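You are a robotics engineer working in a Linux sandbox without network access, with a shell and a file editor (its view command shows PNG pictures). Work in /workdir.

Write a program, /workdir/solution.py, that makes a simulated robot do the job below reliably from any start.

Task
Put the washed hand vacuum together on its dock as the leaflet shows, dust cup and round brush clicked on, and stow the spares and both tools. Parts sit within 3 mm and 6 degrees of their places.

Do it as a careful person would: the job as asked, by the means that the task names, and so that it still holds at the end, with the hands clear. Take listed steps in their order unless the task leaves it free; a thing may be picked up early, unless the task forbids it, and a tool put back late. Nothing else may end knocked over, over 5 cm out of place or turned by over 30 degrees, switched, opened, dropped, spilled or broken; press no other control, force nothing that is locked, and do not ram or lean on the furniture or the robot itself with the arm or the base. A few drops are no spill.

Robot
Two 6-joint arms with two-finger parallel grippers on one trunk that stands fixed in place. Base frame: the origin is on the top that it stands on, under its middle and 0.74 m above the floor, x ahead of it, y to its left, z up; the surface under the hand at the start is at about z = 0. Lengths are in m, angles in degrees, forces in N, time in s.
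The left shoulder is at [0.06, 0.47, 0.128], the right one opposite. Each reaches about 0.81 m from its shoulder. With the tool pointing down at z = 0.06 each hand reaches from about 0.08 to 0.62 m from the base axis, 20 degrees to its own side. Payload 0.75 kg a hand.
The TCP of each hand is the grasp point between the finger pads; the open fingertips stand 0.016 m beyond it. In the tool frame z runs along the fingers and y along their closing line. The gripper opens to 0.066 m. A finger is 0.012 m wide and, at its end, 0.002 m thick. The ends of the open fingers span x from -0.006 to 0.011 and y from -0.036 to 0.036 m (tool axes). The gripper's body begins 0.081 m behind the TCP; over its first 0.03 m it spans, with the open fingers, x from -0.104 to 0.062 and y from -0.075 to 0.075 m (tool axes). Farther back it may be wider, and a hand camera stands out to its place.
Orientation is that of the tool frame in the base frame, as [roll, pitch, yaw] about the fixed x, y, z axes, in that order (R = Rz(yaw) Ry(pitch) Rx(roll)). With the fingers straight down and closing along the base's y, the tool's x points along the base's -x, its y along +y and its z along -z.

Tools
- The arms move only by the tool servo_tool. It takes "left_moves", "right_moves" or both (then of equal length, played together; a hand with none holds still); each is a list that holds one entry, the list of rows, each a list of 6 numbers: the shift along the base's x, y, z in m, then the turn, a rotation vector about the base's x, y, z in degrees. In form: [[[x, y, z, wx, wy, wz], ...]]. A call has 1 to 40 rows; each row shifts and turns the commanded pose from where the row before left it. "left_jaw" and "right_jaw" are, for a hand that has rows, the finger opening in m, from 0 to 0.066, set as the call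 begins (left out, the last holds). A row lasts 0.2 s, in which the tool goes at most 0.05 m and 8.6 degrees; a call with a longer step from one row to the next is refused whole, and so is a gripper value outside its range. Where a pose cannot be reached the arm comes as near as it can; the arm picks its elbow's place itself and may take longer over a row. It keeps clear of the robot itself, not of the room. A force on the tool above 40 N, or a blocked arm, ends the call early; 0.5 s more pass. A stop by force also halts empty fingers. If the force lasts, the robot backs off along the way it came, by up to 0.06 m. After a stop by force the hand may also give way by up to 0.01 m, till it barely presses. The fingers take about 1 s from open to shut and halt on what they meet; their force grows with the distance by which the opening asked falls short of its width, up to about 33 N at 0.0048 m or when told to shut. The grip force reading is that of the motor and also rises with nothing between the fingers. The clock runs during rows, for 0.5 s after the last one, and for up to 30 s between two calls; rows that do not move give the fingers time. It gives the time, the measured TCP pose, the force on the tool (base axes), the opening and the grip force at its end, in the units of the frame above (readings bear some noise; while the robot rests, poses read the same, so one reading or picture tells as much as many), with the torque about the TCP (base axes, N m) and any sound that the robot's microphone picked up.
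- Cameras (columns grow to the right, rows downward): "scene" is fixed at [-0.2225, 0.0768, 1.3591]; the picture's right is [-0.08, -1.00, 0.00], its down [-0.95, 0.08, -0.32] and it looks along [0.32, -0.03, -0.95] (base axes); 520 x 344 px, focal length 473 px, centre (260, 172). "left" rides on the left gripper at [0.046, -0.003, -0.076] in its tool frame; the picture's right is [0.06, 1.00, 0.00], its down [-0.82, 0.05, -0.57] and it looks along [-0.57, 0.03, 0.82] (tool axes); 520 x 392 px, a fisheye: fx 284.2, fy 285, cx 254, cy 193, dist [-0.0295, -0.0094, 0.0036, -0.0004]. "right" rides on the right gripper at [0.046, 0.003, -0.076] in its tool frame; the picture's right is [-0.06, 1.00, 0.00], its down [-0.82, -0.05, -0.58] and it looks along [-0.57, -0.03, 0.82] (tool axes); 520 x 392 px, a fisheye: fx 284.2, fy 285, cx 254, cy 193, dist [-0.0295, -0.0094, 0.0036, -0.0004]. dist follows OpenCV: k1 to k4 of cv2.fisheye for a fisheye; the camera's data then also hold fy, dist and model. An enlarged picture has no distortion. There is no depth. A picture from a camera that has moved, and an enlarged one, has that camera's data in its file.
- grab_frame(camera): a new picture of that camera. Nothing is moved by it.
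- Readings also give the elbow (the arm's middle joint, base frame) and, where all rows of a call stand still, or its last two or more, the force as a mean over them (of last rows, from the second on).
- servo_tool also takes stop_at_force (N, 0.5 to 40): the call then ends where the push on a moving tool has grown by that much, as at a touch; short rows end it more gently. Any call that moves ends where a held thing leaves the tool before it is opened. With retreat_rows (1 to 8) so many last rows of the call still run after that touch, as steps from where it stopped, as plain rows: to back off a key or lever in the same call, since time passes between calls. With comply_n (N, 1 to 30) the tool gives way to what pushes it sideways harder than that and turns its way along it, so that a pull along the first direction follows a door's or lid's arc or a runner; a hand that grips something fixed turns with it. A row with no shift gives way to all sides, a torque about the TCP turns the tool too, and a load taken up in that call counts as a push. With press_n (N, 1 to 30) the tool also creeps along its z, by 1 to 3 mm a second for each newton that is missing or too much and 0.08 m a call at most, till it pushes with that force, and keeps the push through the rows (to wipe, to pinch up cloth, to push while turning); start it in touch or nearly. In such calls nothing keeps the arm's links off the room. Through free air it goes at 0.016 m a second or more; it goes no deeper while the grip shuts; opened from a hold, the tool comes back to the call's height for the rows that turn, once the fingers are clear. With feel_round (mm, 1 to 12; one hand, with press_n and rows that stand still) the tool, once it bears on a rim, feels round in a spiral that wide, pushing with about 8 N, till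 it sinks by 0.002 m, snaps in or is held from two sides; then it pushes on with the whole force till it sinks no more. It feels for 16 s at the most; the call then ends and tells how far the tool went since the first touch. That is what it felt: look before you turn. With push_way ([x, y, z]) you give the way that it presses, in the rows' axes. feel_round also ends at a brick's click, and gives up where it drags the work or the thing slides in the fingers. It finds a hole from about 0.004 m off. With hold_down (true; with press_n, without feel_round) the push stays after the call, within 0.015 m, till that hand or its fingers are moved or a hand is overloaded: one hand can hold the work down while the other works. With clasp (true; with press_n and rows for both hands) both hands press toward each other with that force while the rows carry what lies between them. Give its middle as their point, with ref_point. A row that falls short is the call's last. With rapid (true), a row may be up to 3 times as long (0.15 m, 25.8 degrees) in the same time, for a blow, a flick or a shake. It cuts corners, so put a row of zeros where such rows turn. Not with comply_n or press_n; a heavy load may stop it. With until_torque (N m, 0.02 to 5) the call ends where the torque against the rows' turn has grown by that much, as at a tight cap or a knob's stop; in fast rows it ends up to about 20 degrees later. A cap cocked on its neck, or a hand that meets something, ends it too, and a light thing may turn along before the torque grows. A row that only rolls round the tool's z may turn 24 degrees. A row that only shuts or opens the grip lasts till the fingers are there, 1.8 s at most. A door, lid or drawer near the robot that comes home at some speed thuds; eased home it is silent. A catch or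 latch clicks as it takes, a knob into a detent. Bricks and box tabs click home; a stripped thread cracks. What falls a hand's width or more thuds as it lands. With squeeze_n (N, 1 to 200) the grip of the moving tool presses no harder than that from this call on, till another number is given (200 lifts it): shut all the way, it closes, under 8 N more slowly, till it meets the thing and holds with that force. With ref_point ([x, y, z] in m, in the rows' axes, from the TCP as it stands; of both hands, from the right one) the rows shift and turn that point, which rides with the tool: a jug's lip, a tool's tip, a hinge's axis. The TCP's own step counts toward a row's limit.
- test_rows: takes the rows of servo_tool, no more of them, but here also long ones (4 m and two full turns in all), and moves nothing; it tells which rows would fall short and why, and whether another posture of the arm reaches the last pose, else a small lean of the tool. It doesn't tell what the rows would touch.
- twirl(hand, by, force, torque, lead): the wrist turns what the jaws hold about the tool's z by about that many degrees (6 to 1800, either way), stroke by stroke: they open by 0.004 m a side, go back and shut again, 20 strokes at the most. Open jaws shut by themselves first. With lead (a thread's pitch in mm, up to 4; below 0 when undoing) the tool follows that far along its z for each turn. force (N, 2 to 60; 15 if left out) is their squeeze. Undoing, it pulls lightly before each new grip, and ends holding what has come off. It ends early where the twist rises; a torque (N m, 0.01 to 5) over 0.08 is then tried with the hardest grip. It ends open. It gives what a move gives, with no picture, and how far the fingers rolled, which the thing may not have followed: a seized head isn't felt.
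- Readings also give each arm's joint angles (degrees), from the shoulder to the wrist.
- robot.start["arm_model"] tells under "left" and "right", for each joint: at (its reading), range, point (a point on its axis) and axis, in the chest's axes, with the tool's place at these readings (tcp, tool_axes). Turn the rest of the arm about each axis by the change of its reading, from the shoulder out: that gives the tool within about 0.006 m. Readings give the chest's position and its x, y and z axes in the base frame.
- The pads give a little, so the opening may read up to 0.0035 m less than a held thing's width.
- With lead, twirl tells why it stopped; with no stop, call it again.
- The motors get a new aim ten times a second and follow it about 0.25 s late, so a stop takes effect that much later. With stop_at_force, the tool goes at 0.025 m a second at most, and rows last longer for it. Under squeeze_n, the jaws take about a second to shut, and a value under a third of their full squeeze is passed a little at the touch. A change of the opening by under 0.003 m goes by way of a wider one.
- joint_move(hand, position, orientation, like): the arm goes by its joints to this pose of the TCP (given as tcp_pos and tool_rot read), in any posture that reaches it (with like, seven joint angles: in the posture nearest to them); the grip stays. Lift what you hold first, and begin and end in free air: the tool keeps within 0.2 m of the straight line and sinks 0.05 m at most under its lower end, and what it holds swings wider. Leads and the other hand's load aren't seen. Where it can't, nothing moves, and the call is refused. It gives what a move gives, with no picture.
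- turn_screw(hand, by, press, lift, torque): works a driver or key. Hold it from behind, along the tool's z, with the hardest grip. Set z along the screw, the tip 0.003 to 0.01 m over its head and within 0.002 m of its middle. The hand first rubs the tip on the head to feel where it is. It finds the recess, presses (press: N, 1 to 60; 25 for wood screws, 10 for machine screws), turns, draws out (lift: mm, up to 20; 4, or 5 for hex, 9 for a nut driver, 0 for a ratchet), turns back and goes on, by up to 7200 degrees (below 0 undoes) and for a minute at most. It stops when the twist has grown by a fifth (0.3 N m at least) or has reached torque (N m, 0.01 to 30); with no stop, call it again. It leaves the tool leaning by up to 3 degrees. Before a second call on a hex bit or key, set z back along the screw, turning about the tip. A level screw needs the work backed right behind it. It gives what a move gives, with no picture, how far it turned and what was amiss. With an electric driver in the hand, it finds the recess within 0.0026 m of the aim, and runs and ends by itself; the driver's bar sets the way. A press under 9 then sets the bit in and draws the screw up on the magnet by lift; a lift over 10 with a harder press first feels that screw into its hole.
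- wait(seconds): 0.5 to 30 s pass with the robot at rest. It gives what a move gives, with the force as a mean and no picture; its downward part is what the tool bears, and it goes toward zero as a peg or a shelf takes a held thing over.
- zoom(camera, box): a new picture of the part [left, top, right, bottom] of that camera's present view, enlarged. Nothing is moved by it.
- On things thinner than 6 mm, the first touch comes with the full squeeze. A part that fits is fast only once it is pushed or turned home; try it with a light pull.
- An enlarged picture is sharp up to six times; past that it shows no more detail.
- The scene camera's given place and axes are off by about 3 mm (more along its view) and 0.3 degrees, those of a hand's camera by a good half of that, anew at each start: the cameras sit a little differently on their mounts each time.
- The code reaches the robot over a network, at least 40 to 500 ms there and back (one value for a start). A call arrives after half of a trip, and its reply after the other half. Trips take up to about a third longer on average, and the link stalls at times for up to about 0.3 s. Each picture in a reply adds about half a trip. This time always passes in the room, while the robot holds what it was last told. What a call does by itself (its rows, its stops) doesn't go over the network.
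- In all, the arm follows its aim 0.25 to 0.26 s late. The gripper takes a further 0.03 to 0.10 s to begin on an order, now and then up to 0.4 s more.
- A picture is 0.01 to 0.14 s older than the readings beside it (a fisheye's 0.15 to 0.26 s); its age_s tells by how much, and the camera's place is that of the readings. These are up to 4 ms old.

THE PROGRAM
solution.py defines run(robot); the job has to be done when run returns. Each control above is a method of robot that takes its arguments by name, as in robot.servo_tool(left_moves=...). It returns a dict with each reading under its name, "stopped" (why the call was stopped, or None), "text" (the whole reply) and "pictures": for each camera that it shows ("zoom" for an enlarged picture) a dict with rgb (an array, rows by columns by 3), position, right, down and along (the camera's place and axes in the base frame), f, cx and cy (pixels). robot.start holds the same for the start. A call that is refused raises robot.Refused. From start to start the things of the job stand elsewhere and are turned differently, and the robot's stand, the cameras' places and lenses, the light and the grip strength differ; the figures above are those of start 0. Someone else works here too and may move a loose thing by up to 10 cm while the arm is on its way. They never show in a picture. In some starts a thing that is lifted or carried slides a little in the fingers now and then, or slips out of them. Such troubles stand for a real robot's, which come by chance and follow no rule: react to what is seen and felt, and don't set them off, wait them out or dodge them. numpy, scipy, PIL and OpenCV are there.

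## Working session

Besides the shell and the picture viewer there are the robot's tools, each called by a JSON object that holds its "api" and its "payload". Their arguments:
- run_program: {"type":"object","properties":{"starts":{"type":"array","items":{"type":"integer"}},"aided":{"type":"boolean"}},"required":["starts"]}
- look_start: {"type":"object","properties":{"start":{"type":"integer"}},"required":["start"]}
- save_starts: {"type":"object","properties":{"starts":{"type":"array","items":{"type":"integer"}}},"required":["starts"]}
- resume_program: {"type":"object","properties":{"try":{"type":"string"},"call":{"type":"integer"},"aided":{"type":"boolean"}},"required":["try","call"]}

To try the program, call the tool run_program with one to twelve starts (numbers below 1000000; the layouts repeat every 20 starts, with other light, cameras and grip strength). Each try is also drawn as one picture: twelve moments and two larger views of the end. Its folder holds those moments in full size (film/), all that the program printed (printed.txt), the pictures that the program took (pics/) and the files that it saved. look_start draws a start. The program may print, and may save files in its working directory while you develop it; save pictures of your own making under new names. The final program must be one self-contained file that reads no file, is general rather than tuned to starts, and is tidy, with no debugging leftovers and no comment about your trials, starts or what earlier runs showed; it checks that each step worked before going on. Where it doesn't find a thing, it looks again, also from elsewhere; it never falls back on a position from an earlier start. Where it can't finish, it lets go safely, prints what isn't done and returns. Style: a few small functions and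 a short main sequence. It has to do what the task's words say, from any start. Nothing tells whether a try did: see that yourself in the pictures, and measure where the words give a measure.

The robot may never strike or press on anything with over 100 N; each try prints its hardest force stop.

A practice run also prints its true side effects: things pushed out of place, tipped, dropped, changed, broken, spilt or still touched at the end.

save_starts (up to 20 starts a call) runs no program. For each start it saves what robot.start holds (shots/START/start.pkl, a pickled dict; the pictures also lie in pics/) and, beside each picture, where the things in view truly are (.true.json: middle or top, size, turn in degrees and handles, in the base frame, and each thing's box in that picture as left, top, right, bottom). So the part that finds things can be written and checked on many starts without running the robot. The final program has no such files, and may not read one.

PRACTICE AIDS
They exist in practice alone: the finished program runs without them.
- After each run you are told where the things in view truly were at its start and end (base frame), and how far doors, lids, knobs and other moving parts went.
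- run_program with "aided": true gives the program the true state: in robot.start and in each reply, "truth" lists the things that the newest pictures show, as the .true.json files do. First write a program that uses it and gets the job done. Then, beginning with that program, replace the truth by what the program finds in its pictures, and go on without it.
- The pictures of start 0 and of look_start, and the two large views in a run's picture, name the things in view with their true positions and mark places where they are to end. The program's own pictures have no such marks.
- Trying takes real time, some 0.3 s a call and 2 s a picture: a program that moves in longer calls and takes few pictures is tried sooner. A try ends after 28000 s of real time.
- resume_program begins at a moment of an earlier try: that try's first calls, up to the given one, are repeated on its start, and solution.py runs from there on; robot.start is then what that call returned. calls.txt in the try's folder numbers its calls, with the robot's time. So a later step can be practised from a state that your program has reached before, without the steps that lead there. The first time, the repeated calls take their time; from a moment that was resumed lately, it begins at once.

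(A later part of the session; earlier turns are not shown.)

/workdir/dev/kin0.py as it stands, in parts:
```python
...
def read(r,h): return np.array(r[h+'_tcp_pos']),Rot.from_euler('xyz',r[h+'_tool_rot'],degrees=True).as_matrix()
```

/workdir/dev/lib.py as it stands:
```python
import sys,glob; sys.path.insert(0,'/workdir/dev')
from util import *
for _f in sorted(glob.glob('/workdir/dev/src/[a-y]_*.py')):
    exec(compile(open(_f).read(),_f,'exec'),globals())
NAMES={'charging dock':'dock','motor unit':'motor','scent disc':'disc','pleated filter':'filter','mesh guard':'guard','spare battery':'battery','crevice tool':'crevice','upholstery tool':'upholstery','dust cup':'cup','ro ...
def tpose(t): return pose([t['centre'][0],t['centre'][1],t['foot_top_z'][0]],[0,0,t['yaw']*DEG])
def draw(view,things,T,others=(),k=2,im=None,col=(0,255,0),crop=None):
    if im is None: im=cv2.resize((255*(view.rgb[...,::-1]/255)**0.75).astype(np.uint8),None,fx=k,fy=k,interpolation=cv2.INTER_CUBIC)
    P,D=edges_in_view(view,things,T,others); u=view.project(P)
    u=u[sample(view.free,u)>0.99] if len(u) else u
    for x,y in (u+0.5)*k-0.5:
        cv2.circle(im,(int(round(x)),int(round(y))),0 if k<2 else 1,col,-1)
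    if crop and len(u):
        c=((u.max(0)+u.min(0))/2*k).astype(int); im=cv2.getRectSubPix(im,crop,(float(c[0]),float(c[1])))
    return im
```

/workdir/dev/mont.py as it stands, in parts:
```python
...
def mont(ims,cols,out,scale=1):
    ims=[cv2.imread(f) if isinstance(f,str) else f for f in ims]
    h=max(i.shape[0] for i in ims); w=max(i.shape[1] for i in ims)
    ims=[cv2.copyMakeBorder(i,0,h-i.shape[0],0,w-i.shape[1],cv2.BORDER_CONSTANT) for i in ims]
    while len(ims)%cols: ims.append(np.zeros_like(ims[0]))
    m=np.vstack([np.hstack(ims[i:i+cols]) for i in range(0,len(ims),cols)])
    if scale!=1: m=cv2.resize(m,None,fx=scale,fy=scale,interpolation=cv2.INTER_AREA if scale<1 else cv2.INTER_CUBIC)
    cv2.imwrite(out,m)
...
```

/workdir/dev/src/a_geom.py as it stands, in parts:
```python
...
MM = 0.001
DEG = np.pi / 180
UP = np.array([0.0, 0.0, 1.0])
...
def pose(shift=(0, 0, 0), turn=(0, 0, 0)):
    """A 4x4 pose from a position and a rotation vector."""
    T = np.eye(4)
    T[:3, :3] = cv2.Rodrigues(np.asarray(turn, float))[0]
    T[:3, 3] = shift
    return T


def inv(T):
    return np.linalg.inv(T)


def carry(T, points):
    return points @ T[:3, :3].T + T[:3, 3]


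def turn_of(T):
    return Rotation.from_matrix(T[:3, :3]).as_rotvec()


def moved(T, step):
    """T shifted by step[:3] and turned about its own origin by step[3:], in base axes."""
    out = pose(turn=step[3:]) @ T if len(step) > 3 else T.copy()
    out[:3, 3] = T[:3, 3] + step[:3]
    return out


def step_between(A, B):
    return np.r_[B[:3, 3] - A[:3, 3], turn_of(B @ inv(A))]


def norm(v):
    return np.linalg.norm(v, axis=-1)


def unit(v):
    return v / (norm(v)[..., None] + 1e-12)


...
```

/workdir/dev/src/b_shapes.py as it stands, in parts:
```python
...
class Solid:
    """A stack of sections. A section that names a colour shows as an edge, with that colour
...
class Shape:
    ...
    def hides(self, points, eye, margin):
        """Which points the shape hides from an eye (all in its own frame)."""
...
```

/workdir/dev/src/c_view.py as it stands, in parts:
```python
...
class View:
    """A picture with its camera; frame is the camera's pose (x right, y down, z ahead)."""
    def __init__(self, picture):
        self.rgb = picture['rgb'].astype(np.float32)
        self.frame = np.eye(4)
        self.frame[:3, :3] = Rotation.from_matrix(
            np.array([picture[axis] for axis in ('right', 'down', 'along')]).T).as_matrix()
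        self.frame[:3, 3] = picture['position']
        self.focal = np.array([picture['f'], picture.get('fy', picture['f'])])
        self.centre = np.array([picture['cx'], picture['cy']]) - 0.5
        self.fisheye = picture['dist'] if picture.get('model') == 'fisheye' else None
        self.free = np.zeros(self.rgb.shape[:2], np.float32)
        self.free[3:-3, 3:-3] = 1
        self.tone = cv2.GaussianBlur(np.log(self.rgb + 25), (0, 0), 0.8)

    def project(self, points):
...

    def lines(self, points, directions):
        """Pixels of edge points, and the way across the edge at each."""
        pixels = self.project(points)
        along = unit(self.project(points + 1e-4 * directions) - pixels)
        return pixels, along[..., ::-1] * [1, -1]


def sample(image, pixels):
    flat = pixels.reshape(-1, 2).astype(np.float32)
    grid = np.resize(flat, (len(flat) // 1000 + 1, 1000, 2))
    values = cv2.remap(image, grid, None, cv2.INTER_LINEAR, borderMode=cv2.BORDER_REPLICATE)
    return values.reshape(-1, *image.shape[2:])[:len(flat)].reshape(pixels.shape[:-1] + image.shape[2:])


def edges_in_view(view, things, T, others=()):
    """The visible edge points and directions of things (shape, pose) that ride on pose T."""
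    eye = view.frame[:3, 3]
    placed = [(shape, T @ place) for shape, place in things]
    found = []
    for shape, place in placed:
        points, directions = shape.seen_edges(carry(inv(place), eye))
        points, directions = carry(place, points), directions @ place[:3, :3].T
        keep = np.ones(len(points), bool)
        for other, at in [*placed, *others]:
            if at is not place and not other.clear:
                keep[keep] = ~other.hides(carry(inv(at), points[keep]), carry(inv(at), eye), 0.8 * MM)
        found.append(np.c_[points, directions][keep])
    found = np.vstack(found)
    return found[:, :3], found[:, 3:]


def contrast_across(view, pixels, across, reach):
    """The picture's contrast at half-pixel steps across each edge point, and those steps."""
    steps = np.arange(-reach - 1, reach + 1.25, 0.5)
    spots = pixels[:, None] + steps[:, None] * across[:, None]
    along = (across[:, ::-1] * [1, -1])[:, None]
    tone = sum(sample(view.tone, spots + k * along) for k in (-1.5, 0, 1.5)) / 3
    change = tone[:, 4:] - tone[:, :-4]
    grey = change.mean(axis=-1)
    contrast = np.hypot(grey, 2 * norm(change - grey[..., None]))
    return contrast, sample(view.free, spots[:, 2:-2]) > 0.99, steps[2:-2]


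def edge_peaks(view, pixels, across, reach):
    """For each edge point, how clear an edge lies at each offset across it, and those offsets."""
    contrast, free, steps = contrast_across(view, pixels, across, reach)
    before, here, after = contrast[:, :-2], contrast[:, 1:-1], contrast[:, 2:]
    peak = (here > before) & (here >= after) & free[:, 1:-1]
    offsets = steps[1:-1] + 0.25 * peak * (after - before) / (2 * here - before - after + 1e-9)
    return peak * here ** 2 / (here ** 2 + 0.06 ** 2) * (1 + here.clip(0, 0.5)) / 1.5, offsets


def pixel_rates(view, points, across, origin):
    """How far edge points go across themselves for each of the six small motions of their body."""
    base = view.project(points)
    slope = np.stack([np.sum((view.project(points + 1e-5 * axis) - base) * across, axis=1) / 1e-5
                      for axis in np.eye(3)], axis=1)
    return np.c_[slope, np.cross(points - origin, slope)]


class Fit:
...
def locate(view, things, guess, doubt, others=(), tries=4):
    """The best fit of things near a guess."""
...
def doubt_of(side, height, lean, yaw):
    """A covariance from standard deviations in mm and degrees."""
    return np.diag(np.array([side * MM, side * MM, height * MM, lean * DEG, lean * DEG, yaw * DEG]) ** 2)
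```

```bash
cd /workdir; df -h . | tail -1; python3 - <<'E'
import re
f='dev/src/c_view.py';s=open(f).read()
s=s.replace("self.tone = cv2.GaussianBlur(np.log(self.rgb + 25), (0, 0), 0.8)","self.tone = cv2.GaussianBlur(self.rgb + 25, (0, 0), 0.8)")
a=s.index("def contrast_across");b=s.index("def pixel_rates")
s=s[:a]+'''def edge_peaks(view, pixels, across, reach):
    """For each edge point, how clear an edge lies at each half pixel across it, and just where."""
    steps = np.arange(-reach - 1.5, reach + 1.75, 0.5)
    spots = pixels[:, None] + steps[:, None] * across[:, None]
    along = (across[:, ::-1] * [1, -1])[:, None]
    tone = sum(sample(view.tone, spots + k * along) for k in (-1.5, 0, 1.5)) / 3
    change = tone[:, 4:] - tone[:, :-4]
    grey = change.mean(axis=-1)
    slope = np.hypot(grey, 2 * norm(change - grey[..., None]))
    before, here, after = slope[:, :-2], slope[:, 1:-1], slope[:, 2:]
    peak = (here > before) & (here >= after) & (sample(view.free, spots[:, 3:-3]) > 0.99)
    offsets = steps[3:-3] + 0.25 * peak * (after - before) / (2 * here - before - after + 1e-9)
    contrast = here / tone[:, 3:-3].mean(axis=-1)
    return peak * contrast ** 2 / (contrast ** 2 + 0.06 ** 2) * (1 + contrast.clip(0, 0.5)) / 1.5, offsets


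'''+s[b:]
s=s.replace('''    def lines(self''','''    def cover(self, corners):
        """Leave out what the convex body with these corners hides."""
        share = np.linspace(0, 1, 7)[:, None, None, None]
        pixels = self.project(corners[:, None] * share + corners * (1 - share)).reshape(-1, 2)
        hull = cv2.convexHull(pixels.clip(-9000, 9000).round().astype(np.int32))
        cv2.fillConvexPoly(self.free, hull, 0)

    def lines(self''')
s=s.replace("        self.tone =","""        if self.fisheye is not None:
            rows, columns = np.indices(self.free.shape)
            self.free *= np.hypot(columns - self.centre[0], rows - self.centre[1]) < 0.96 * self.focal[0]
        self.tone =""")
open(f,'w').write(s)
E
cat > /tmp/a.py <<'E'
import sys; sys.path.insert(0,'/workdir/dev')
from lib import *; import kin0
o=pickle.load(open('runs/008_start6/out.pkl','rb')); ims=[]
def slab(z,x0,x1,y0,y1): return [(x,y,z) for x in (x0,x1) for y in (y0,y1)]
F=[np.array(slab(16,-6.5,6.5,0,1.5)+slab(-42,-23,18,5,24)+slab(-60,-28,20,6,28)+slab(-74,-19,19,8,28))*MM,
   np.array(slab(-42,10,18,5,24)+slab(-50,10,25.5,6,27)+slab(-55,10,28,6,28)+slab(-60,10,27,6,28)+slab(-74,10,19,8,28))*MM]
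for k in [('left',0.066),('left',0.03),('left',0.01),('right',0.066),('right',0.05),('right',0.01)]:
    r,c=o[k];v=View(c);p,R=kin0.read(r,k[0]);T=np.eye(4);T[:3,:3]=R;T[:3,3]=p
    print((inv(T)@v.frame)[:3,3])
    for s in(1,-1):
        for f in F: v.cover(carry(T,(f+[0,k[1]/2,0])*[1,s,1]))
    im=(255*(v.rgb[...,::-1]/255)**0.6).astype(np.uint8).copy()
    cv2.drawContours(im,cv2.findContours(v.free.astype(np.uint8),cv2.RETR_LIST,1)[0],-1,(0,0,255));ims.append(im)
mont(ims,3,'/tmp/m.png')
E
python3 /tmp/a.py
```

```text
/dev/vda        252G  1.6G   80G   2% /
[ 0.0461 -0.0028 -0.0754]
[ 0.0461 -0.0027 -0.0755]
[ 0.0461 -0.0028 -0.0755]
[ 0.0469  0.0024 -0.076 ]
[ 0.0467  0.0021 -0.0762]
[ 0.047   0.0027 -0.0763]
```

View /tmp/m.png

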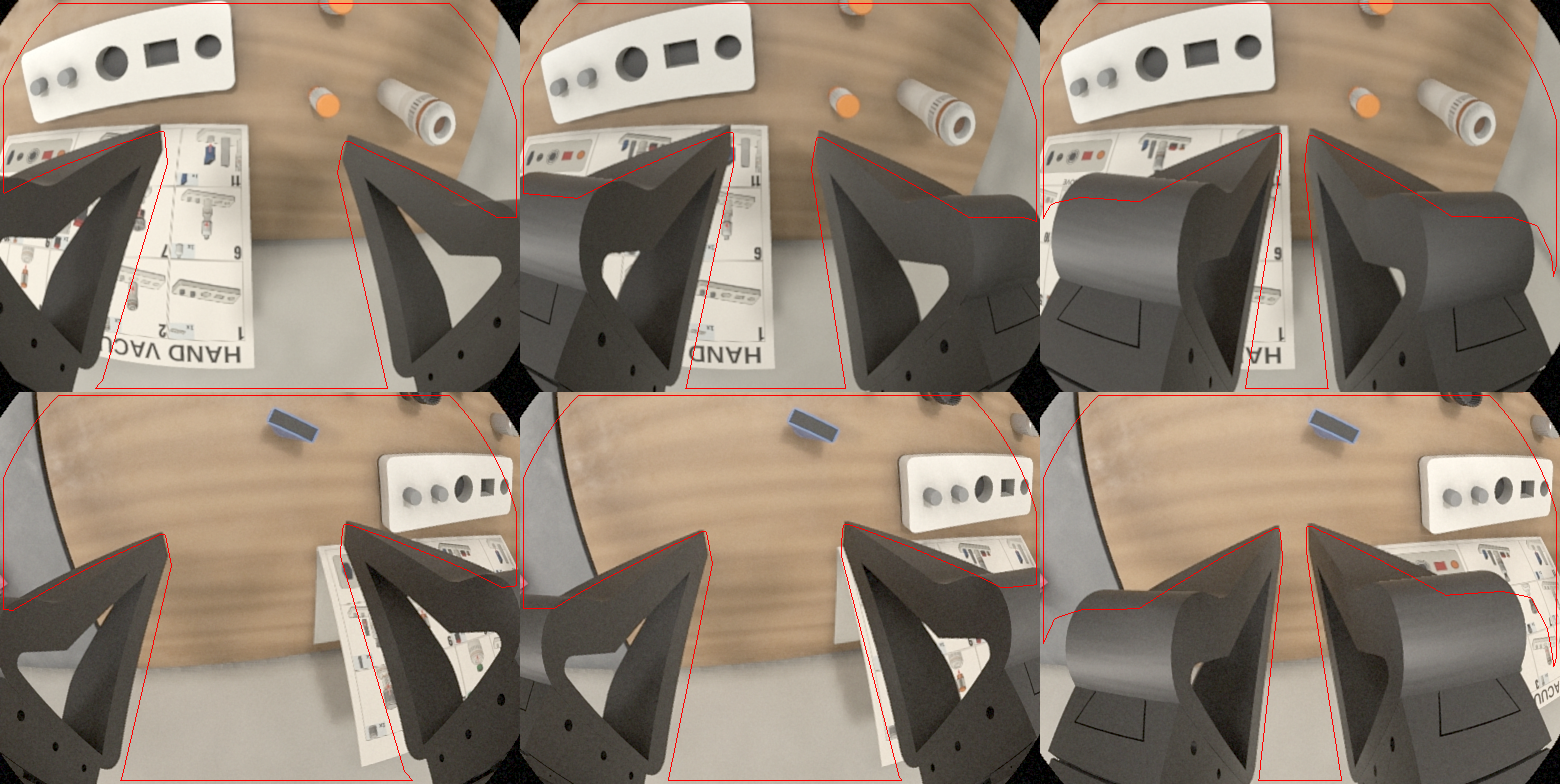

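```bash
cd /workdir; cat > /tmp/a.py <<'E'
import sys; sys.path.insert(0,'/workdir/dev')
from lib import *; import kin0
np.set_printoptions(precision=2)
V=[]
for s in range(20):
    d=pickle.load(open(f'shots/{s}/start.pkl','rb'))
    for h in('left','right'):
        v=View(d['pictures'][h]);p,R=kin0.read(d,h);T=np.eye(4);T[:3,:3]=R;T[:3,3]=p;v.frame=inv(T)@v.frame;V.append((v,0.066,(s,h)))
print(np.std([v.frame[:3,3] for v,_,_ in V[::2]],0)*1000,np.mean([v.frame[:3,3] for v,_,_ in V[::2]],0)*1000,np.std([turn_of(v.frame) for v,_,_ in V[::2]],0)/DEG)
def fing(x,w):
    sh=Shape(Solid([(0,x[0],x[1],0.05),(50,x[2],x[3],0.05)],spacing=1))
    return [(sh,pose([x[5]*MM,s*(w/2+x[1]*MM),16*MM],[np.pi+s*x[4]*DEG,0,0])) for s in(1,-1)]
x=np.array([6,0.6,18,8,13.3,2.5])
def ev(x,VV):
    F=[locate(v,fing(x,w),np.eye(4),doubt_of(2,2,0.2,0.2),tries=1) for v,w,_ in VV]
    return F
best=np.mean([f.score for f in ev(x,V[::7])])
for it in range(4):
    for j in (0,2,3,4):
        for d in(1,-1):
            y=x.copy();y[j]+=d*[0.6,0.6,0.3,0.3][it];sc=np.mean([f.score for f in ev(y,V[::7])])
            if sc>best: best,x=sc,y
    print(x,best)
F=ev(x,V);P=np.array([f.T[:3,3] for f in F])*1000;print(P.mean(0),P.std(0),np.array([f.score for f in F]))
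mont([draw(V[i][0],fing(x,.066),F[i].T,k=1,col=(0,0,255)) for i in (0,3,8)],3,'/tmp/m.png')
E
python3 /tmp/a.py
```

```text
[0.35 0.39 0.21] [ 46.3   -2.69 -75.34] [0.07 0.05 0.06]
[ 6.6  0.6 17.4  8.6 12.7  2.5] 0.4187674981176266
[ 6.   0.6 16.8  9.2 12.1  2.5] 0.48696383783301306
[ 5.7  0.6 16.5  8.9 11.8  2.5] 0.5515106982328049
[ 5.4  0.6 16.2  9.2 11.8  2.5] 0.5942904043865633
[ 0.26 -0.43 -0.02] [1.4  0.83 1.58] [0.59 0.61 0.55 0.58 0.6  0.58 0.56 0.56 0.56 0.6  0.6  0.6  0.59 0.64 0.6  0.55 0.55 0.59 0.63 0.64 0.57 0.62 0.45 0.6  0.62 0.61 0.56 0.62 0.57 0.58 0.61 0.61 0.61 0.57 0.57 0.62 0.53 0.57 0.58
 0.64]
```

View /tmp/m.png

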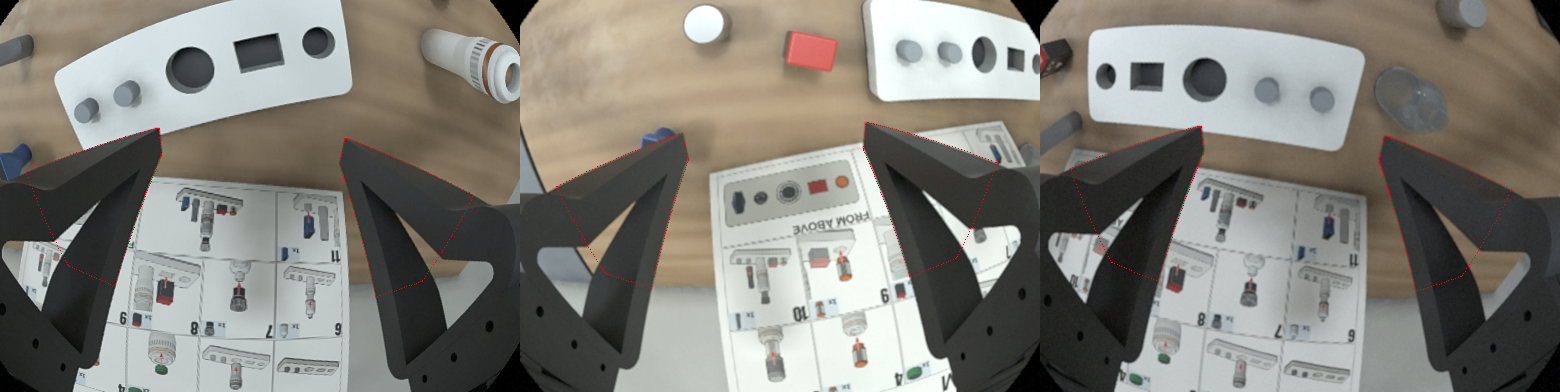

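```bash
cd /workdir; cat > dev/src/d_arm.py <<'E'

# ---------------------------------------------------------------- arms

OPEN = 66 * MM
PAD = np.array([2.5, 0, 8]) * MM
SLACK = np.array([0.2, 1.1, 0.5, 0.07, 0.22, 0.17]) * DEG
FINGER_ROWS = [(0, 5.4, 0.6, 0.05), (50, 16.2, 9.2, 0.05)]
FINGER_END = Shape(Solid(FINGER_ROWS, spacing=1))
FINGER = Shape(Solid(FINGER_ROWS + [(59, 18, 11, 0.05), (68, 27, 12, 0.05), (78, 28, 12, 0.05),
                                    (95, 19, 12, 0.05)]))
READING_DOUBT = doubt_of(6, 6, 2.5, 2.5)
PLAY_DOUBT = doubt_of(4, 4, 1.5, 1.5)


class Trouble(Exception):
    """A step did not work out."""


def gripper_balls(opening):
    """Balls (x, y, z, radius) that fill the hand, in the tool frame; the fingers come first."""
    finger = [(3, 1, 13, 3.5), (4, 3, 5, 5), (5, 4.5, -4, 6), (6, 7, -15, 8), (7, 10, -28, 11),
              (9, 14, -42, 13), (18, 17, -57, 14), (8, 18, -70, 14)]
    balls = [(2.5 + i * x, j * (y + opening / MM / 2), z, r)
             for x, y, z, r in finger for i in (-1, 1) for j in (-1, 1)]
    balls += [(x, y, -90, 17) for x in (-6, 11) for y in range(-63, 64, 18)]
    balls += [(-3, 0, z, 37) for z in range(-118, -205, -28)]
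    balls += [(54, 0, -82, 13), (35, 0, -86, 9), (-50, 0, -128, 22)]
    balls += [(x, y, z, 22) for x, z in ((-72, -127), (-93, -121)) for y in (-8, 8)]
    return np.array(balls) * MM


def about(axis, angles):
    return Rotation.from_euler(axis, angles).as_matrix()


def doubt_moved(doubt, lever):
    """The same doubt about a body's pose, told for a point that lies lever farther."""
    A = np.eye(6)
    A[:3, 3:] = np.cross(lever, np.eye(3))
    return A @ doubt @ A.T


class Arm:
    """One arm. It keeps track of how its true pose differs from the readings (error, doubt),
    and of the side of its friction band on which each joint rests (slack)."""

    def __init__(self, robot, name):
        self.robot, self.name = robot, name
        model = robot.start['arm_model'][name]
        joints = np.array([*model['point'][1:6:2], model['tcp']])
        self.shoulder = joints[0] + robot.start['chest position']
        self.lengths = norm(np.diff(joints, axis=0))
        self.error, self.doubt, self.slack = np.zeros(6), READING_DOUBT, np.zeros(6)
        self.load = self.grip = None
        self.read(robot.start)
        zero = (self.q - np.delete(model['at'], 2) * DEG) * [0, 1, 1, 0, 0, 0]
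        self.low, self.high = np.delete(model['range'], 2, axis=0).T * DEG + zero
        self.low[[2, 4]] = 12 * DEG, 6 * DEG
        self.mount = self.find_mount(View(robot.start['pictures'][name]))

    def read(self, reply):
        self.reading = pose(reply[self.name + '_tcp_pos'])
        self.reading[:3, :3] = about('xyz', np.array(reply[self.name + '_tool_rot']) * DEG)
        self.q = self.solve(self.reading[None])[0]
        self.opening = reply[self.name + '_opening']
        self.force = np.array(reply[self.name + '_wrist_force'])

    @property
    def tool(self):
        return moved(self.reading, self.error)

    def fingers(self, shape):
        return [(shape, pose([PAD[0], side * (self.opening / 2 + 0.6 * MM), 16 * MM],
                             [np.pi + side * 11.8 * DEG, 0, 0])) for side in (1, -1)]

    def find_mount(self, view):
        """The camera's pose in the tool frame, from where it sees the fingers."""
        fit = locate(view, self.fingers(FINGER_END), self.reading, doubt_of(2, 2, 0.15, 0.15), tries=2)
        return inv(fit.T if fit.score > 0.35 else self.reading) @ view.frame

    def look(self):
        view = View(self.robot.grab_frame(camera=self.name)['pictures'][self.name])
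        view.frame = self.tool @ self.mount
        view.blockers = [(shape, self.tool @ place) for shape, place in self.fingers(FINGER)]
        return view

    def doubt_at(self, T):
        return doubt_moved(self.doubt + PLAY_DOUBT / 30, T[:3, 3] - self.tool[:3, 3])

    def correct(self, fit, T):
        """Take in that what is known to be at T was seen at fit.T."""
        self.error = step_between(self.reading, T @ inv(fit.T) @ self.tool)
        self.doubt = doubt_moved(fit.spread, self.tool[:3, 3] - T[:3, 3])

    def solve(self, poses):
        """Joint angles for read poses; a pose out of reach gets a straight elbow."""
        upper, fore, hand = self.lengths
        wrist = poses[:, :3, 3] - hand * poses[:, :3, 2] - self.shoulder
        waist = np.arctan2(wrist[:, 1], wrist[:, 0])
        elbow = np.arccos(np.clip((norm(wrist) ** 2 - upper ** 2 - fore ** 2) / (2 * upper * fore), -1, 1))
        lift = (np.arctan2(norm(wrist[:, :2]), wrist[:, 2])
                - np.arctan2(fore * np.sin(elbow), upper + fore * np.cos(elbow)))
        M = about('ZY', np.c_[waist, lift + elbow]).transpose(0, 2, 1) @ poses[:, :3, :3]
        return np.c_[waist, lift, elbow, np.arctan2(M[:, 1, 2], M[:, 0, 2]),
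                     np.arccos(M[:, 2, 2].clip(-1, 1)), np.arctan2(M[:, 2, 1], -M[:, 2, 0])]

    def joints_for(self, poses):
        """Joint angles for true poses."""
        return self.solve(np.array([moved(T, -self.error) for T in poses]))

    def forward(self, q):
        """Read poses, elbows and wrists for rows of joint angles."""
        upper, fore, hand = self.lengths
        elbow = self.shoulder + upper * about('ZY', q[:, :2])[:, :, 2]
        forearm = about('ZY', np.c_[q[:, 0], q[:, 1] + q[:, 2]])
        wrist = elbow + fore * forearm[:, :, 2]
        poses = np.tile(np.eye(4), (len(q), 1, 1))
        poses[:, :3, :3] = forearm @ about('ZYZ', q[:, 3:])
        poses[:, :3, 3] = wrist + hand * poses[:, :3, 2]
        return poses, elbow, wrist

    def leeway(self, q):
        return np.minimum(q - self.low, self.high - q).min(axis=1)

    def balls(self, q, hand):
        """Centres and radii of balls that fill the arm, after those of the hand given."""
        poses, elbow, wrist = self.forward(q)
        axes = pose(turn=self.error[3:])[:3, :3] @ poses[:, :3, :3]
        share = np.linspace(0.1, 1, 8)[:, None]
        centres = [hand[:, :3] @ axes.transpose(0, 2, 1) + poses[:, None, :3, 3] + self.error[:3],
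                   wrist[:, None] + share * (elbow - wrist)[:, None],
                   elbow[:, None] + share * (self.shoulder - elbow)[:, None]]
        return np.concatenate(centres, axis=1), np.r_[hand[:, 3], [0.04] * 3, [0.058] * 6, [0.045] * 7]

    def send(self, rows, **options):
        """One call of the servo. After a stop the friction state is unknown."""
        before = self.q
        reply = self.robot.servo_tool(**{self.name + '_moves': [np.round(rows, 6).tolist()]}, **options)
        self.read(reply)
        fresh = 1 - np.exp(-abs(self.q - before).max() / (40 * DEG))
        self.doubt = self.doubt + fresh * (PLAY_DOUBT - self.doubt / 3)
        if reply['stopped']:
            self.slack = np.zeros(6)
        return reply

    def follow(self, path, pace=25 * MM, **options):
        """Go along a path of joint angles, leading each joint by its friction band."""
        path = np.vstack([self.q, path])
        poses = self.forward(path)[0]
        size = np.maximum(norm(np.diff(poses[:, :3, 3], axis=0)) / pace,
                          abs(np.diff(path, axis=0)).max(axis=1) / (8 * DEG))
        clock = np.r_[0, np.cumsum(size + 1e-9)]
        ticks = np.linspace(0, clock[-1], int(clock[-1]) + 2)
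        path = np.array([np.interp(ticks, clock, joint) for joint in path.T]).T
        aims = [path[0] + SLACK * self.slack]
        for before, q in zip(path, path[1:]):
            self.slack = np.clip(self.slack + (q - before) / (0.05 * SLACK + 0.02 * DEG), -1, 1)
            aims.append(q + SLACK * self.slack)
        rows = rows_through(self.forward(np.array(aims))[0])
        for first in range(0, len(rows), 40):
            reply = self.send(rows[first:first + 40], **options)
            if reply['stopped']:
                break
        return reply

    def line(self, start, end):
        """Joint angles along the straight way between two true poses."""
        step = step_between(start, end)
        count = int(max(norm(step[:3]) / (8 * MM), norm(step[3:]) / (4 * DEG))) + 1
        return self.joints_for([moved(start, step * (i + 1) / count) for i in range(count)])

    def go(self, T, pace=15 * MM, **options):
        path = self.line(self.tool, T)
        if self.leeway(path)[-1] < -5 * DEG or abs(np.diff([self.q, *path], axis=0)).max() > 1:
            raise Trouble('the pose is out of reach')
        return self.follow(path, pace, **options)

    def settle(self, T, within, tries=3, point=PAD):
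        """Go to T till a point of the tool is within (sideways, up or down) of its place."""
        for _ in range(tries):
            miss = carry(T, point) - carry(self.tool, point)
            turn = norm(step_between(self.tool, T)[3:])
            if norm(miss[:2]) < within[0] and abs(miss[2]) < within[1] and turn < DEG:
                return
            self.go(T)

    def set_jaw(self, opening, **options):
        return self.send(np.zeros((1, 6)), **{self.name + '_jaw': float(min(opening, OPEN))}, **options)


def rows_through(poses):
    """Servo rows that lead through poses."""
    rows = []
    for A, B in zip(poses, poses[1:]):
        row = step_between(A, B) / [1, 1, 1, DEG, DEG, DEG]
        count = int(max(norm(row[:3]) / 0.049, norm(row[3:]) / 8.5)) + 1
        rows += [row / count] * count
    return np.array(rows)

E
cat > dev/src/e_plan.py <<'E'

# ---------------------------------------------------------------- the table and ways across it

MAST = np.array([(0, 0, 20, 58), (0, 0, 70, 52), *[(-0.34 * (z - 90), 0, z, 32) for z in range(110, 530, 25)],
                 *[(-133, 0, z, 62) for z in range(560, 770, 40)]]) * MM
LEAFLET = Shape(Solid([(0, 210, 158, 0.5), (3, 210, 158, 0.5, 'white')], spacing=8))
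LEAFLET_LEAN = pose([0, -10 * MM, 132 * MM], [57 * DEG, 0, 0])
FINGER_BALLS = 32


class Thing:
    def __init__(self, kind, T):
        self.kind, self.T, self.seated = kind, T, False
        self.shape = LEAFLET if kind == 'leaflet' else SHAPES[kind]


class World:
    def __init__(self, robot):
        self.robot = robot
        self.arms = [Arm(robot, 'left'), Arm(robot, 'right')]
        self.things = []

    def one(self, kind):
        return next((thing for thing in self.things if thing.kind == kind), None)

    def placed(self, but=()):
        return [(thing.shape, thing.T) for thing in self.things if thing not in but]

    def gaps(self, centres, radii, but=()):
        """How far balls stay from the things, the mast and the arms' feet (0.1 m at the most)."""
        flat = centres.reshape(-1, 3)
        gap = np.full(len(flat), 0.16)
        for shape, T in self.placed(but):
            near = norm(flat - carry(T, UP * shape.height / 2)) < np.hypot(shape.radius, shape.height / 2) + 0.1
            gap[near] = np.minimum(gap[near], shape.gap(carry(inv(T), flat[near])))
        near = np.flatnonzero(flat[:, 0] < 0.28)
        for *centre, radius in [*MAST, *[(*arm.shoulder[:2], -0.05, 0.12) for arm in self.arms]]:
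            gap[near] = np.minimum(gap[near], norm(flat[near] - centre) - radius)
        return gap.reshape(centres.shape[:-1]) - radii

    def room(self, arm, q, hand, but=()):
        """For rows of joint angles, how far each of the arm's balls stays from anything."""
        centres, radii = arm.balls(q, hand)
        return np.minimum(self.gaps(centres, radii, but), centres[..., 2] - radii)


def part_balls(shape):
    rows = shape.solids[0].rows
    heights = np.linspace(0.1, 0.9, 5) * shape.height
    reach = np.hypot(*(rows[:, 1:3] - rows[:, 3:]).T) + rows[:, 3]
    return np.c_[np.zeros((5, 2)), heights, np.interp(heights, rows[:, 0], reach) + 2 * MM]


def loaded_hand(arm):
    hand = gripper_balls(arm.opening)
    if arm.load is None:
        return hand
    load = part_balls(arm.load.shape)
    return np.vstack([hand, np.c_[carry(arm.grip, load[:, :3]), load[:, 3]]])


def joint_line(a, b):
    return np.linspace(a, b, int(abs(b - a).max() / (2.5 * DEG)) + 2)[1:]


def ways_out(arm, T):
    """Short joint paths that lead from a pose up and back into freer air."""
    inward = unit((arm.shoulder - T[:3, 3]) * [1, 1, 0])
    shifts = [UP * 0.04, UP * 0.1, UP * 0.18, UP * 0.26, -0.06 * T[:3, 2], inward * 0.06 + UP * 0.04,
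              inward * 0.1 + UP * 0.12, inward * 0.16 + UP * 0.22]
    here = arm.joints_for([T])
    ways = [np.vstack([here, arm.line(T, moved(T, shift))]) for shift in shifts]
    return [here] + [way for way in ways
                     if arm.leeway(way)[-1] > 0 and abs(np.diff(way, axis=0)).max() < 0.3]


def find_way(world, arm, goal):
    """A short joint path to a pose that keeps clear of everything."""
    hand = loaded_hand(arm)
    ends = np.vstack([arm.q, arm.joints_for([goal])])
    at_ends, room_at_ends = arm.balls(ends, hand)[0], world.room(arm, ends, hand, [arm.load])

    def lack(path):
        away = norm(arm.balls(path, hand)[0] - at_ends[:, None])
        wanted = (room_at_ends[:, None] - 3 * MM + 0.1 * away).min(axis=0).clip(None, 30 * MM)
        return (wanted - world.room(arm, path, hand, [arm.load])).max()

    def length(path):
        return norm(np.diff(arm.forward(path)[0][:, :3, 3], axis=0)).sum()

    outs, ins = ([way for way in ways_out(arm, T) if lack(way) < 4 * MM] for T in (arm.tool, goal))
    paths = [np.vstack([a, joint_line(a[-1], b[-1]), b[::-1]]) for a in outs for b in ins]
    tried = []
    for path in sorted(paths, key=length):
        tried.append((lack(path), len(tried), path))
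        if tried[-1][0] <= 0:
            break
    least, _, path = min(tried)
    log('way', len(tried), len(paths), least / MM, length(path))  #D
    if least > 15 * MM:
        raise Trouble('there is no clear way')
    return path


def travel(world, arm, goal):
    if arm.follow(find_way(world, arm, goal), 35 * MM)['stopped']:
        raise Trouble('the arm was stopped on its way')


def park(world, arm, swing=20):
    """Take an arm out to its side, turned outward by swing degrees."""
    turn = pose(arm.shoulder * [1, 1, 0], UP * swing * DEG * np.sign(arm.shoulder[1]))
    goal = turn @ pose([0.25, 0, 0.25], [0, np.pi, 0])
    if norm(step_between(arm.tool, goal)[:3]) > 0.04:
        travel(world, arm, goal)


# ---------------------------------------------------------------- grips

# For each part: (width, height of the pads, turn of the closing line or None for any, best tilt).
GRIPS = {
    'motor': [(54, 112, None, 15)],
    'disc': [(25, 11, None, 15)],
    'filter': [(30, 45, None, 20)],
    'guard': [(39, 39, None, 20)],
    'cup': [(22, 98, None, 20)],
    'brush': [(43, 47, None, 30)],
    'battery': [(30, 50, 0, 25), (40, 50, 90, 25)],
    'crevice': [(10, 95, 0, 25)],
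    'upholstery': [(17, 52, 90, 20), (56, 55, 0, 20)],
}


def grip_pose(height, heading, tilt):
    """The tool's pose on a part: the pads on its axis, the fingers leaning toward the heading."""
    return pose(UP * height, UP * heading) @ pose(turn=[0, np.pi - tilt, 0]) @ pose(-PAD)


def backed_off(T, by=45 * MM):
    return moved(T, by * unit(UP - T[:3, 2]))


def pose_costs(world, arm, poses, opening, rise, but):
    """How awkward it is to work at each pose, to come down to it by rise and to back off from it."""
    stations = [S for T in poses for S in (T, moved(T, UP * rise / 2), moved(T, UP * rise), backed_off(T))]
    q = arm.joints_for(stations)
    leeway = arm.leeway(q).reshape(-1, 4).min(axis=1) / DEG
    leeway[np.ptp(q.reshape(-1, 4, 6), axis=1).max(axis=1) > 1] = 0
    usable = leeway > 8
    room = np.zeros(len(poses))
    if usable.any():
        gaps = world.room(arm, q[np.repeat(usable, 4)], gripper_balls(opening), but)
        gaps[:, :12] += 12 * MM
        room[usable] = gaps.reshape(usable.sum(), -1).min(axis=1) / MM
    twist = (abs(q[::4, 3]) + abs(q[::4, 5]) / 2) / DEG
    cost = ((25 - room).clip(0) / 8) ** 2 + ((35 - leeway).clip(0) / 14) ** 2 + (twist / 90) ** 2
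    return np.where(usable & (room > 4), cost, np.inf)


class Move:
    """A way to take a part and to put it down: the arm, and the tool's poses on the part."""

    def __init__(self, cost, arm, width, take, put):
        self.cost, self.arm, self.width, self.take, self.put = cost, arm, width, take, put


def best_move(world, part, goal, rise, but=()):
    """The easiest way to bring a part to a goal pose."""
    best = Move(np.inf, None, 0, None, None)
    for arm, (width, height, turn, easy), tilt in itertools.product(world.arms, GRIPS[part.kind], range(0, 71, 10)):
        headings = range(0, 360, 15) if turn is None else (turn, turn + 180)
        grips = [grip_pose(height * MM, heading * DEG, tilt * DEG) for heading in headings]
        take = pose_costs(world, arm, [part.T @ G for G in grips], min(OPEN, (width + 30) * MM), 40 * MM, [part])
        put = pose_costs(world, arm, [goal @ G for G in grips], min(OPEN, (width + 14) * MM), rise, [part, *but])
        cost = take.min() + put.min() + ((tilt - easy) / 20) ** 2
        if cost < best.cost:
            best = Move(cost, arm, width * MM, grips[take.argmin()], grips[put.argmin()])
            best.note = (arm.name, width, tilt, round(take.min(), 1), round(put.min(), 1))  #D
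    return best


# The leaflet's steps: (part, what it goes into, place along the dock, height of its foot when
# home, height at which it meets its seat), in mm in the dock's frame.
STEPS = [
    ('motor', 'dock', 0, 8, 32),
    ('disc', 'motor', 0, 119, 141),
    ('filter', 'motor', 0, 131, 141),
    ('guard', 'filter', 0, 141, 186),
    ('cup', 'guard', 0, 133, 193),
    ('brush', 'cup', 0, 218, 238),
    ('battery', 'dock', -66, 8, 32),
    ('filter', 'dock', -122, 8, 32),
    ('crevice', 'dock', 64, 32, 52),
    ('upholstery', 'dock', 116, 32, 52),
]

E
python3 - <<'E'
f='/workdir/dev/src/c_view.py';s=open(f).read()
a=s.index("    def cover(");b=s.index("    def lines(");s=s[:a]+s[b:]
s=s.replace("        self.tone =","        self.blockers = []\n        self.tone =").replace("in [*placed, *others]:","in [*placed, *others, *view.blockers]:")
open(f,'w').write(s)
E
cat >> dev/lib.py <<'E'
def log(*a): pass
class Fake:
    def __init__(s,st): s.start=pickle.load(open(f'/workdir/shots/{st}/start.pkl','rb'))
def truth_things(tr):
    out=[]
    for t in tr:
        k=NAMES[t['name']]; out.append(Thing(k,tpose(t)@(LEAFLET_LEAN if k=='leaflet' else np.eye(4))))
    return out
def all_truth(st):
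    seen={}
    for c in('scene','left','right'):
        for t in json.load(open(f'/workdir/shots/{st}/pics/000_{c}.true.json'))['things']: seen[t['name'],tuple(t['centre'])]=t
    return list(seen.values())
E
cat > dev/t_plan.py <<'E'
from lib import *; import time
for st in range(20):
    w=World(Fake(st)); w.things=truth_things(all_truth(st)); D=w.one('dock').T; o=[];t0=time.time()
    for kind,base,x,z,rim in STEPS:
        goal=D@pose([x*MM,0,z*MM]); c=[(best_move(w,p,goal,(rim-z+15)*MM),p) for p in w.things if p.kind==kind and not p.seated]
        if not c: o.append('?');continue
        m,p=min(c,key=lambda a:a[0].cost); p.T=goal;p.seated=True
        o.append(kind[:3]+(':--' if m.arm is None else ':%s%d/%d(%.0f,%.0f)'%(m.note[0][0],*m.note[1:])))
    print(st,' '.join(o),'%.0fs'%(time.time()-t0))
E
cd dev; python3 t_plan.py
```

```text
0 mot:l54/10(2,2) dis:-- fil:l30/10(2,2) gua:r39/30(3,3) cup:l22/20(2,3) bru:r43/40(4,3) bat:-- fil:l30/10(2,2) cre:r10/40(3,3) uph:r56/20(3,3) 1s
1 mot:l54/10(2,2) dis:-- fil:l30/10(2,2) gua:r39/30(3,2) cup:l22/20(2,2) bru:l43/40(3,2) bat:-- fil:l30/10(2,2) cre:r10/40(4,3) uph:r56/20(3,2) 1s
2 mot:l54/10(2,2) dis:-- fil:l30/20(2,2) gua:l39/10(2,2) cup:l22/20(2,2) bru:r43/50(4,3) bat:l30/40(4,4) fil:l30/10(2,2) cre:r10/40(3,3) uph:r56/20(3,2) 1s
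3 mot:l54/20(2,3) dis:-- fil:r30/20(2,2) gua:r39/20(2,2) cup:r22/40(3,2) bru:l43/40(3,3) bat:l30/40(4,3) fil:l30/10(2,2) cre:r10/40(4,3) uph:r56/20(3,3) 1s
4 mot:l54/10(2,2) dis:-- fil:l30/30(2,2) gua:l39/20(3,2) cup:l22/30(3,2) bru:r43/40(4,2) bat:r30/40(4,3) fil:r30/40(3,5) cre:-- uph:l56/20(3,3) 2s
5 mot:l54/10(2,2) dis:-- fil:l30/10(2,2) gua:r39/30(3,2) cup:l22/30(3,2) bru:l43/30(3,2) bat:-- fil:l30/10(2,2) cre:r10/40(3,3) uph:r56/20(3,2) 2s
6 mot:l54/10(2,2) dis:-- fil:l30/20(2,2) gua:l39/20(3,2) cup:l22/30(3,2) bru:l43/30(3,2) bat:l30/40(4,4) fil:l30/10(2,2) cre:r10/40(4,3) uph:r56/20(3,2) 1s
7 mot:l54/10(2,2) dis:-- fil:l30/20(2,2) gua:l39/20(2,2) cup:l22/30(2,2) bru:r43/40(3,2) bat:-- fil:l30/10(2,2) cre:r10/40(4,3) uph:r56/20(3,2) 1s
8 mot:r54/20(2,2) dis:-- fil:l30/40(3,2) gua:r39/20(3,3) cup:r22/40(4,2) bru:r43/30(3,3) bat:-- fil:l30/10(2,2) cre:r10/40(4,3) uph:r56/20(3,3) 1s
9 mot:l54/10(2,2) dis:-- fil:l30/10(2,2) gua:l39/10(3,2) cup:l22/20(2,2) bru:r43/30(3,2) bat:r30/40(3,5) fil:-- cre:l10/40(3,3) uph:l56/20(3,3) 2s
10 mot:l54/10(2,2) dis:-- fil:l30/10(2,2) gua:l39/10(2,2) cup:l22/20(2,2) bru:r43/40(4,2) bat:l30/40(4,4) fil:l30/10(2,2) cre:r10/40(4,3) uph:r56/20(2,2) 2s
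11 mot:l54/10(2,2) dis:-- fil:l30/10(2,2) gua:r39/30(3,2) cup:l22/20(2,2) bru:l43/30(2,2) bat:-- fil:l30/20(3,2) cre:r10/30(3,6) uph:r56/20(2,2) 2s
12 mot:l54/20(3,2) dis:-- fil:l30/20(2,2) gua:l39/20(2,2) cup:l22/20(2,3) bru:l43/30(2,2) bat:l30/40(6,4) fil:l30/10(2,2) cre:r10/40(3,3) uph:r56/20(2,2) 2s
13 mot:l54/10(2,2) dis:-- fil:l30/20(2,2) gua:l39/40(5,2) cup:l22/20(2,2) bru:r43/50(4,4) bat:l30/40(4,4) fil:l30/10(2,2) cre:r10/40(3,3) uph:r56/20(2,2) 1s
14 mot:l54/20(2,2) ? fil:r30/20(2,2) gua:r39/20(2,2) cup:l22/30(3,2) bru:r43/30(3,2) bat:-- fil:l30/20(4,2) cre:r10/40(4,3) uph:r56/20(3,2) 1s
15 mot:l54/20(2,2) dis:-- fil:r30/20(2,2) gua:l39/30(3,2) cup:l22/40(4,2) bru:r43/30(3,3) bat:-- fil:l30/20(2,2) cre:-- uph:r56/20(2,2) 1s
16 mot:l54/10(2,2) dis:-- fil:l30/20(2,2) gua:l39/10(2,2) cup:l22/20(2,2) bru:l43/20(2,2) bat:-- fil:l30/10(2,2) cre:r10/40(4,3) uph:r56/20(3,2) 2s
17 mot:l54/10(2,2) dis:-- fil:l30/20(2,2) gua:l39/30(2,2) cup:l22/20(3,2) bru:l43/20(3,2) bat:-- fil:l30/10(2,2) cre:r10/40(3,3) uph:r56/20(2,2) 2s
18 mot:l54/20(2,2) dis:-- fil:l30/20(2,2) gua:l39/20(2,2) cup:l22/30(3,3) bru:l43/30(3,2) bat:-- fil:l30/10(2,2) cre:r10/40(4,3) uph:r56/20(3,3) 1s
19 mot:l54/20(2,2) dis:-- fil:l30/20(2,3) gua:l39/30(3,2) cup:l22/40(3,2) bru:r43/30(3,3) bat:-- fil:l30/10(2,2) cre:r10/40(4,3) uph:r56/20(2,2) 1s
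```

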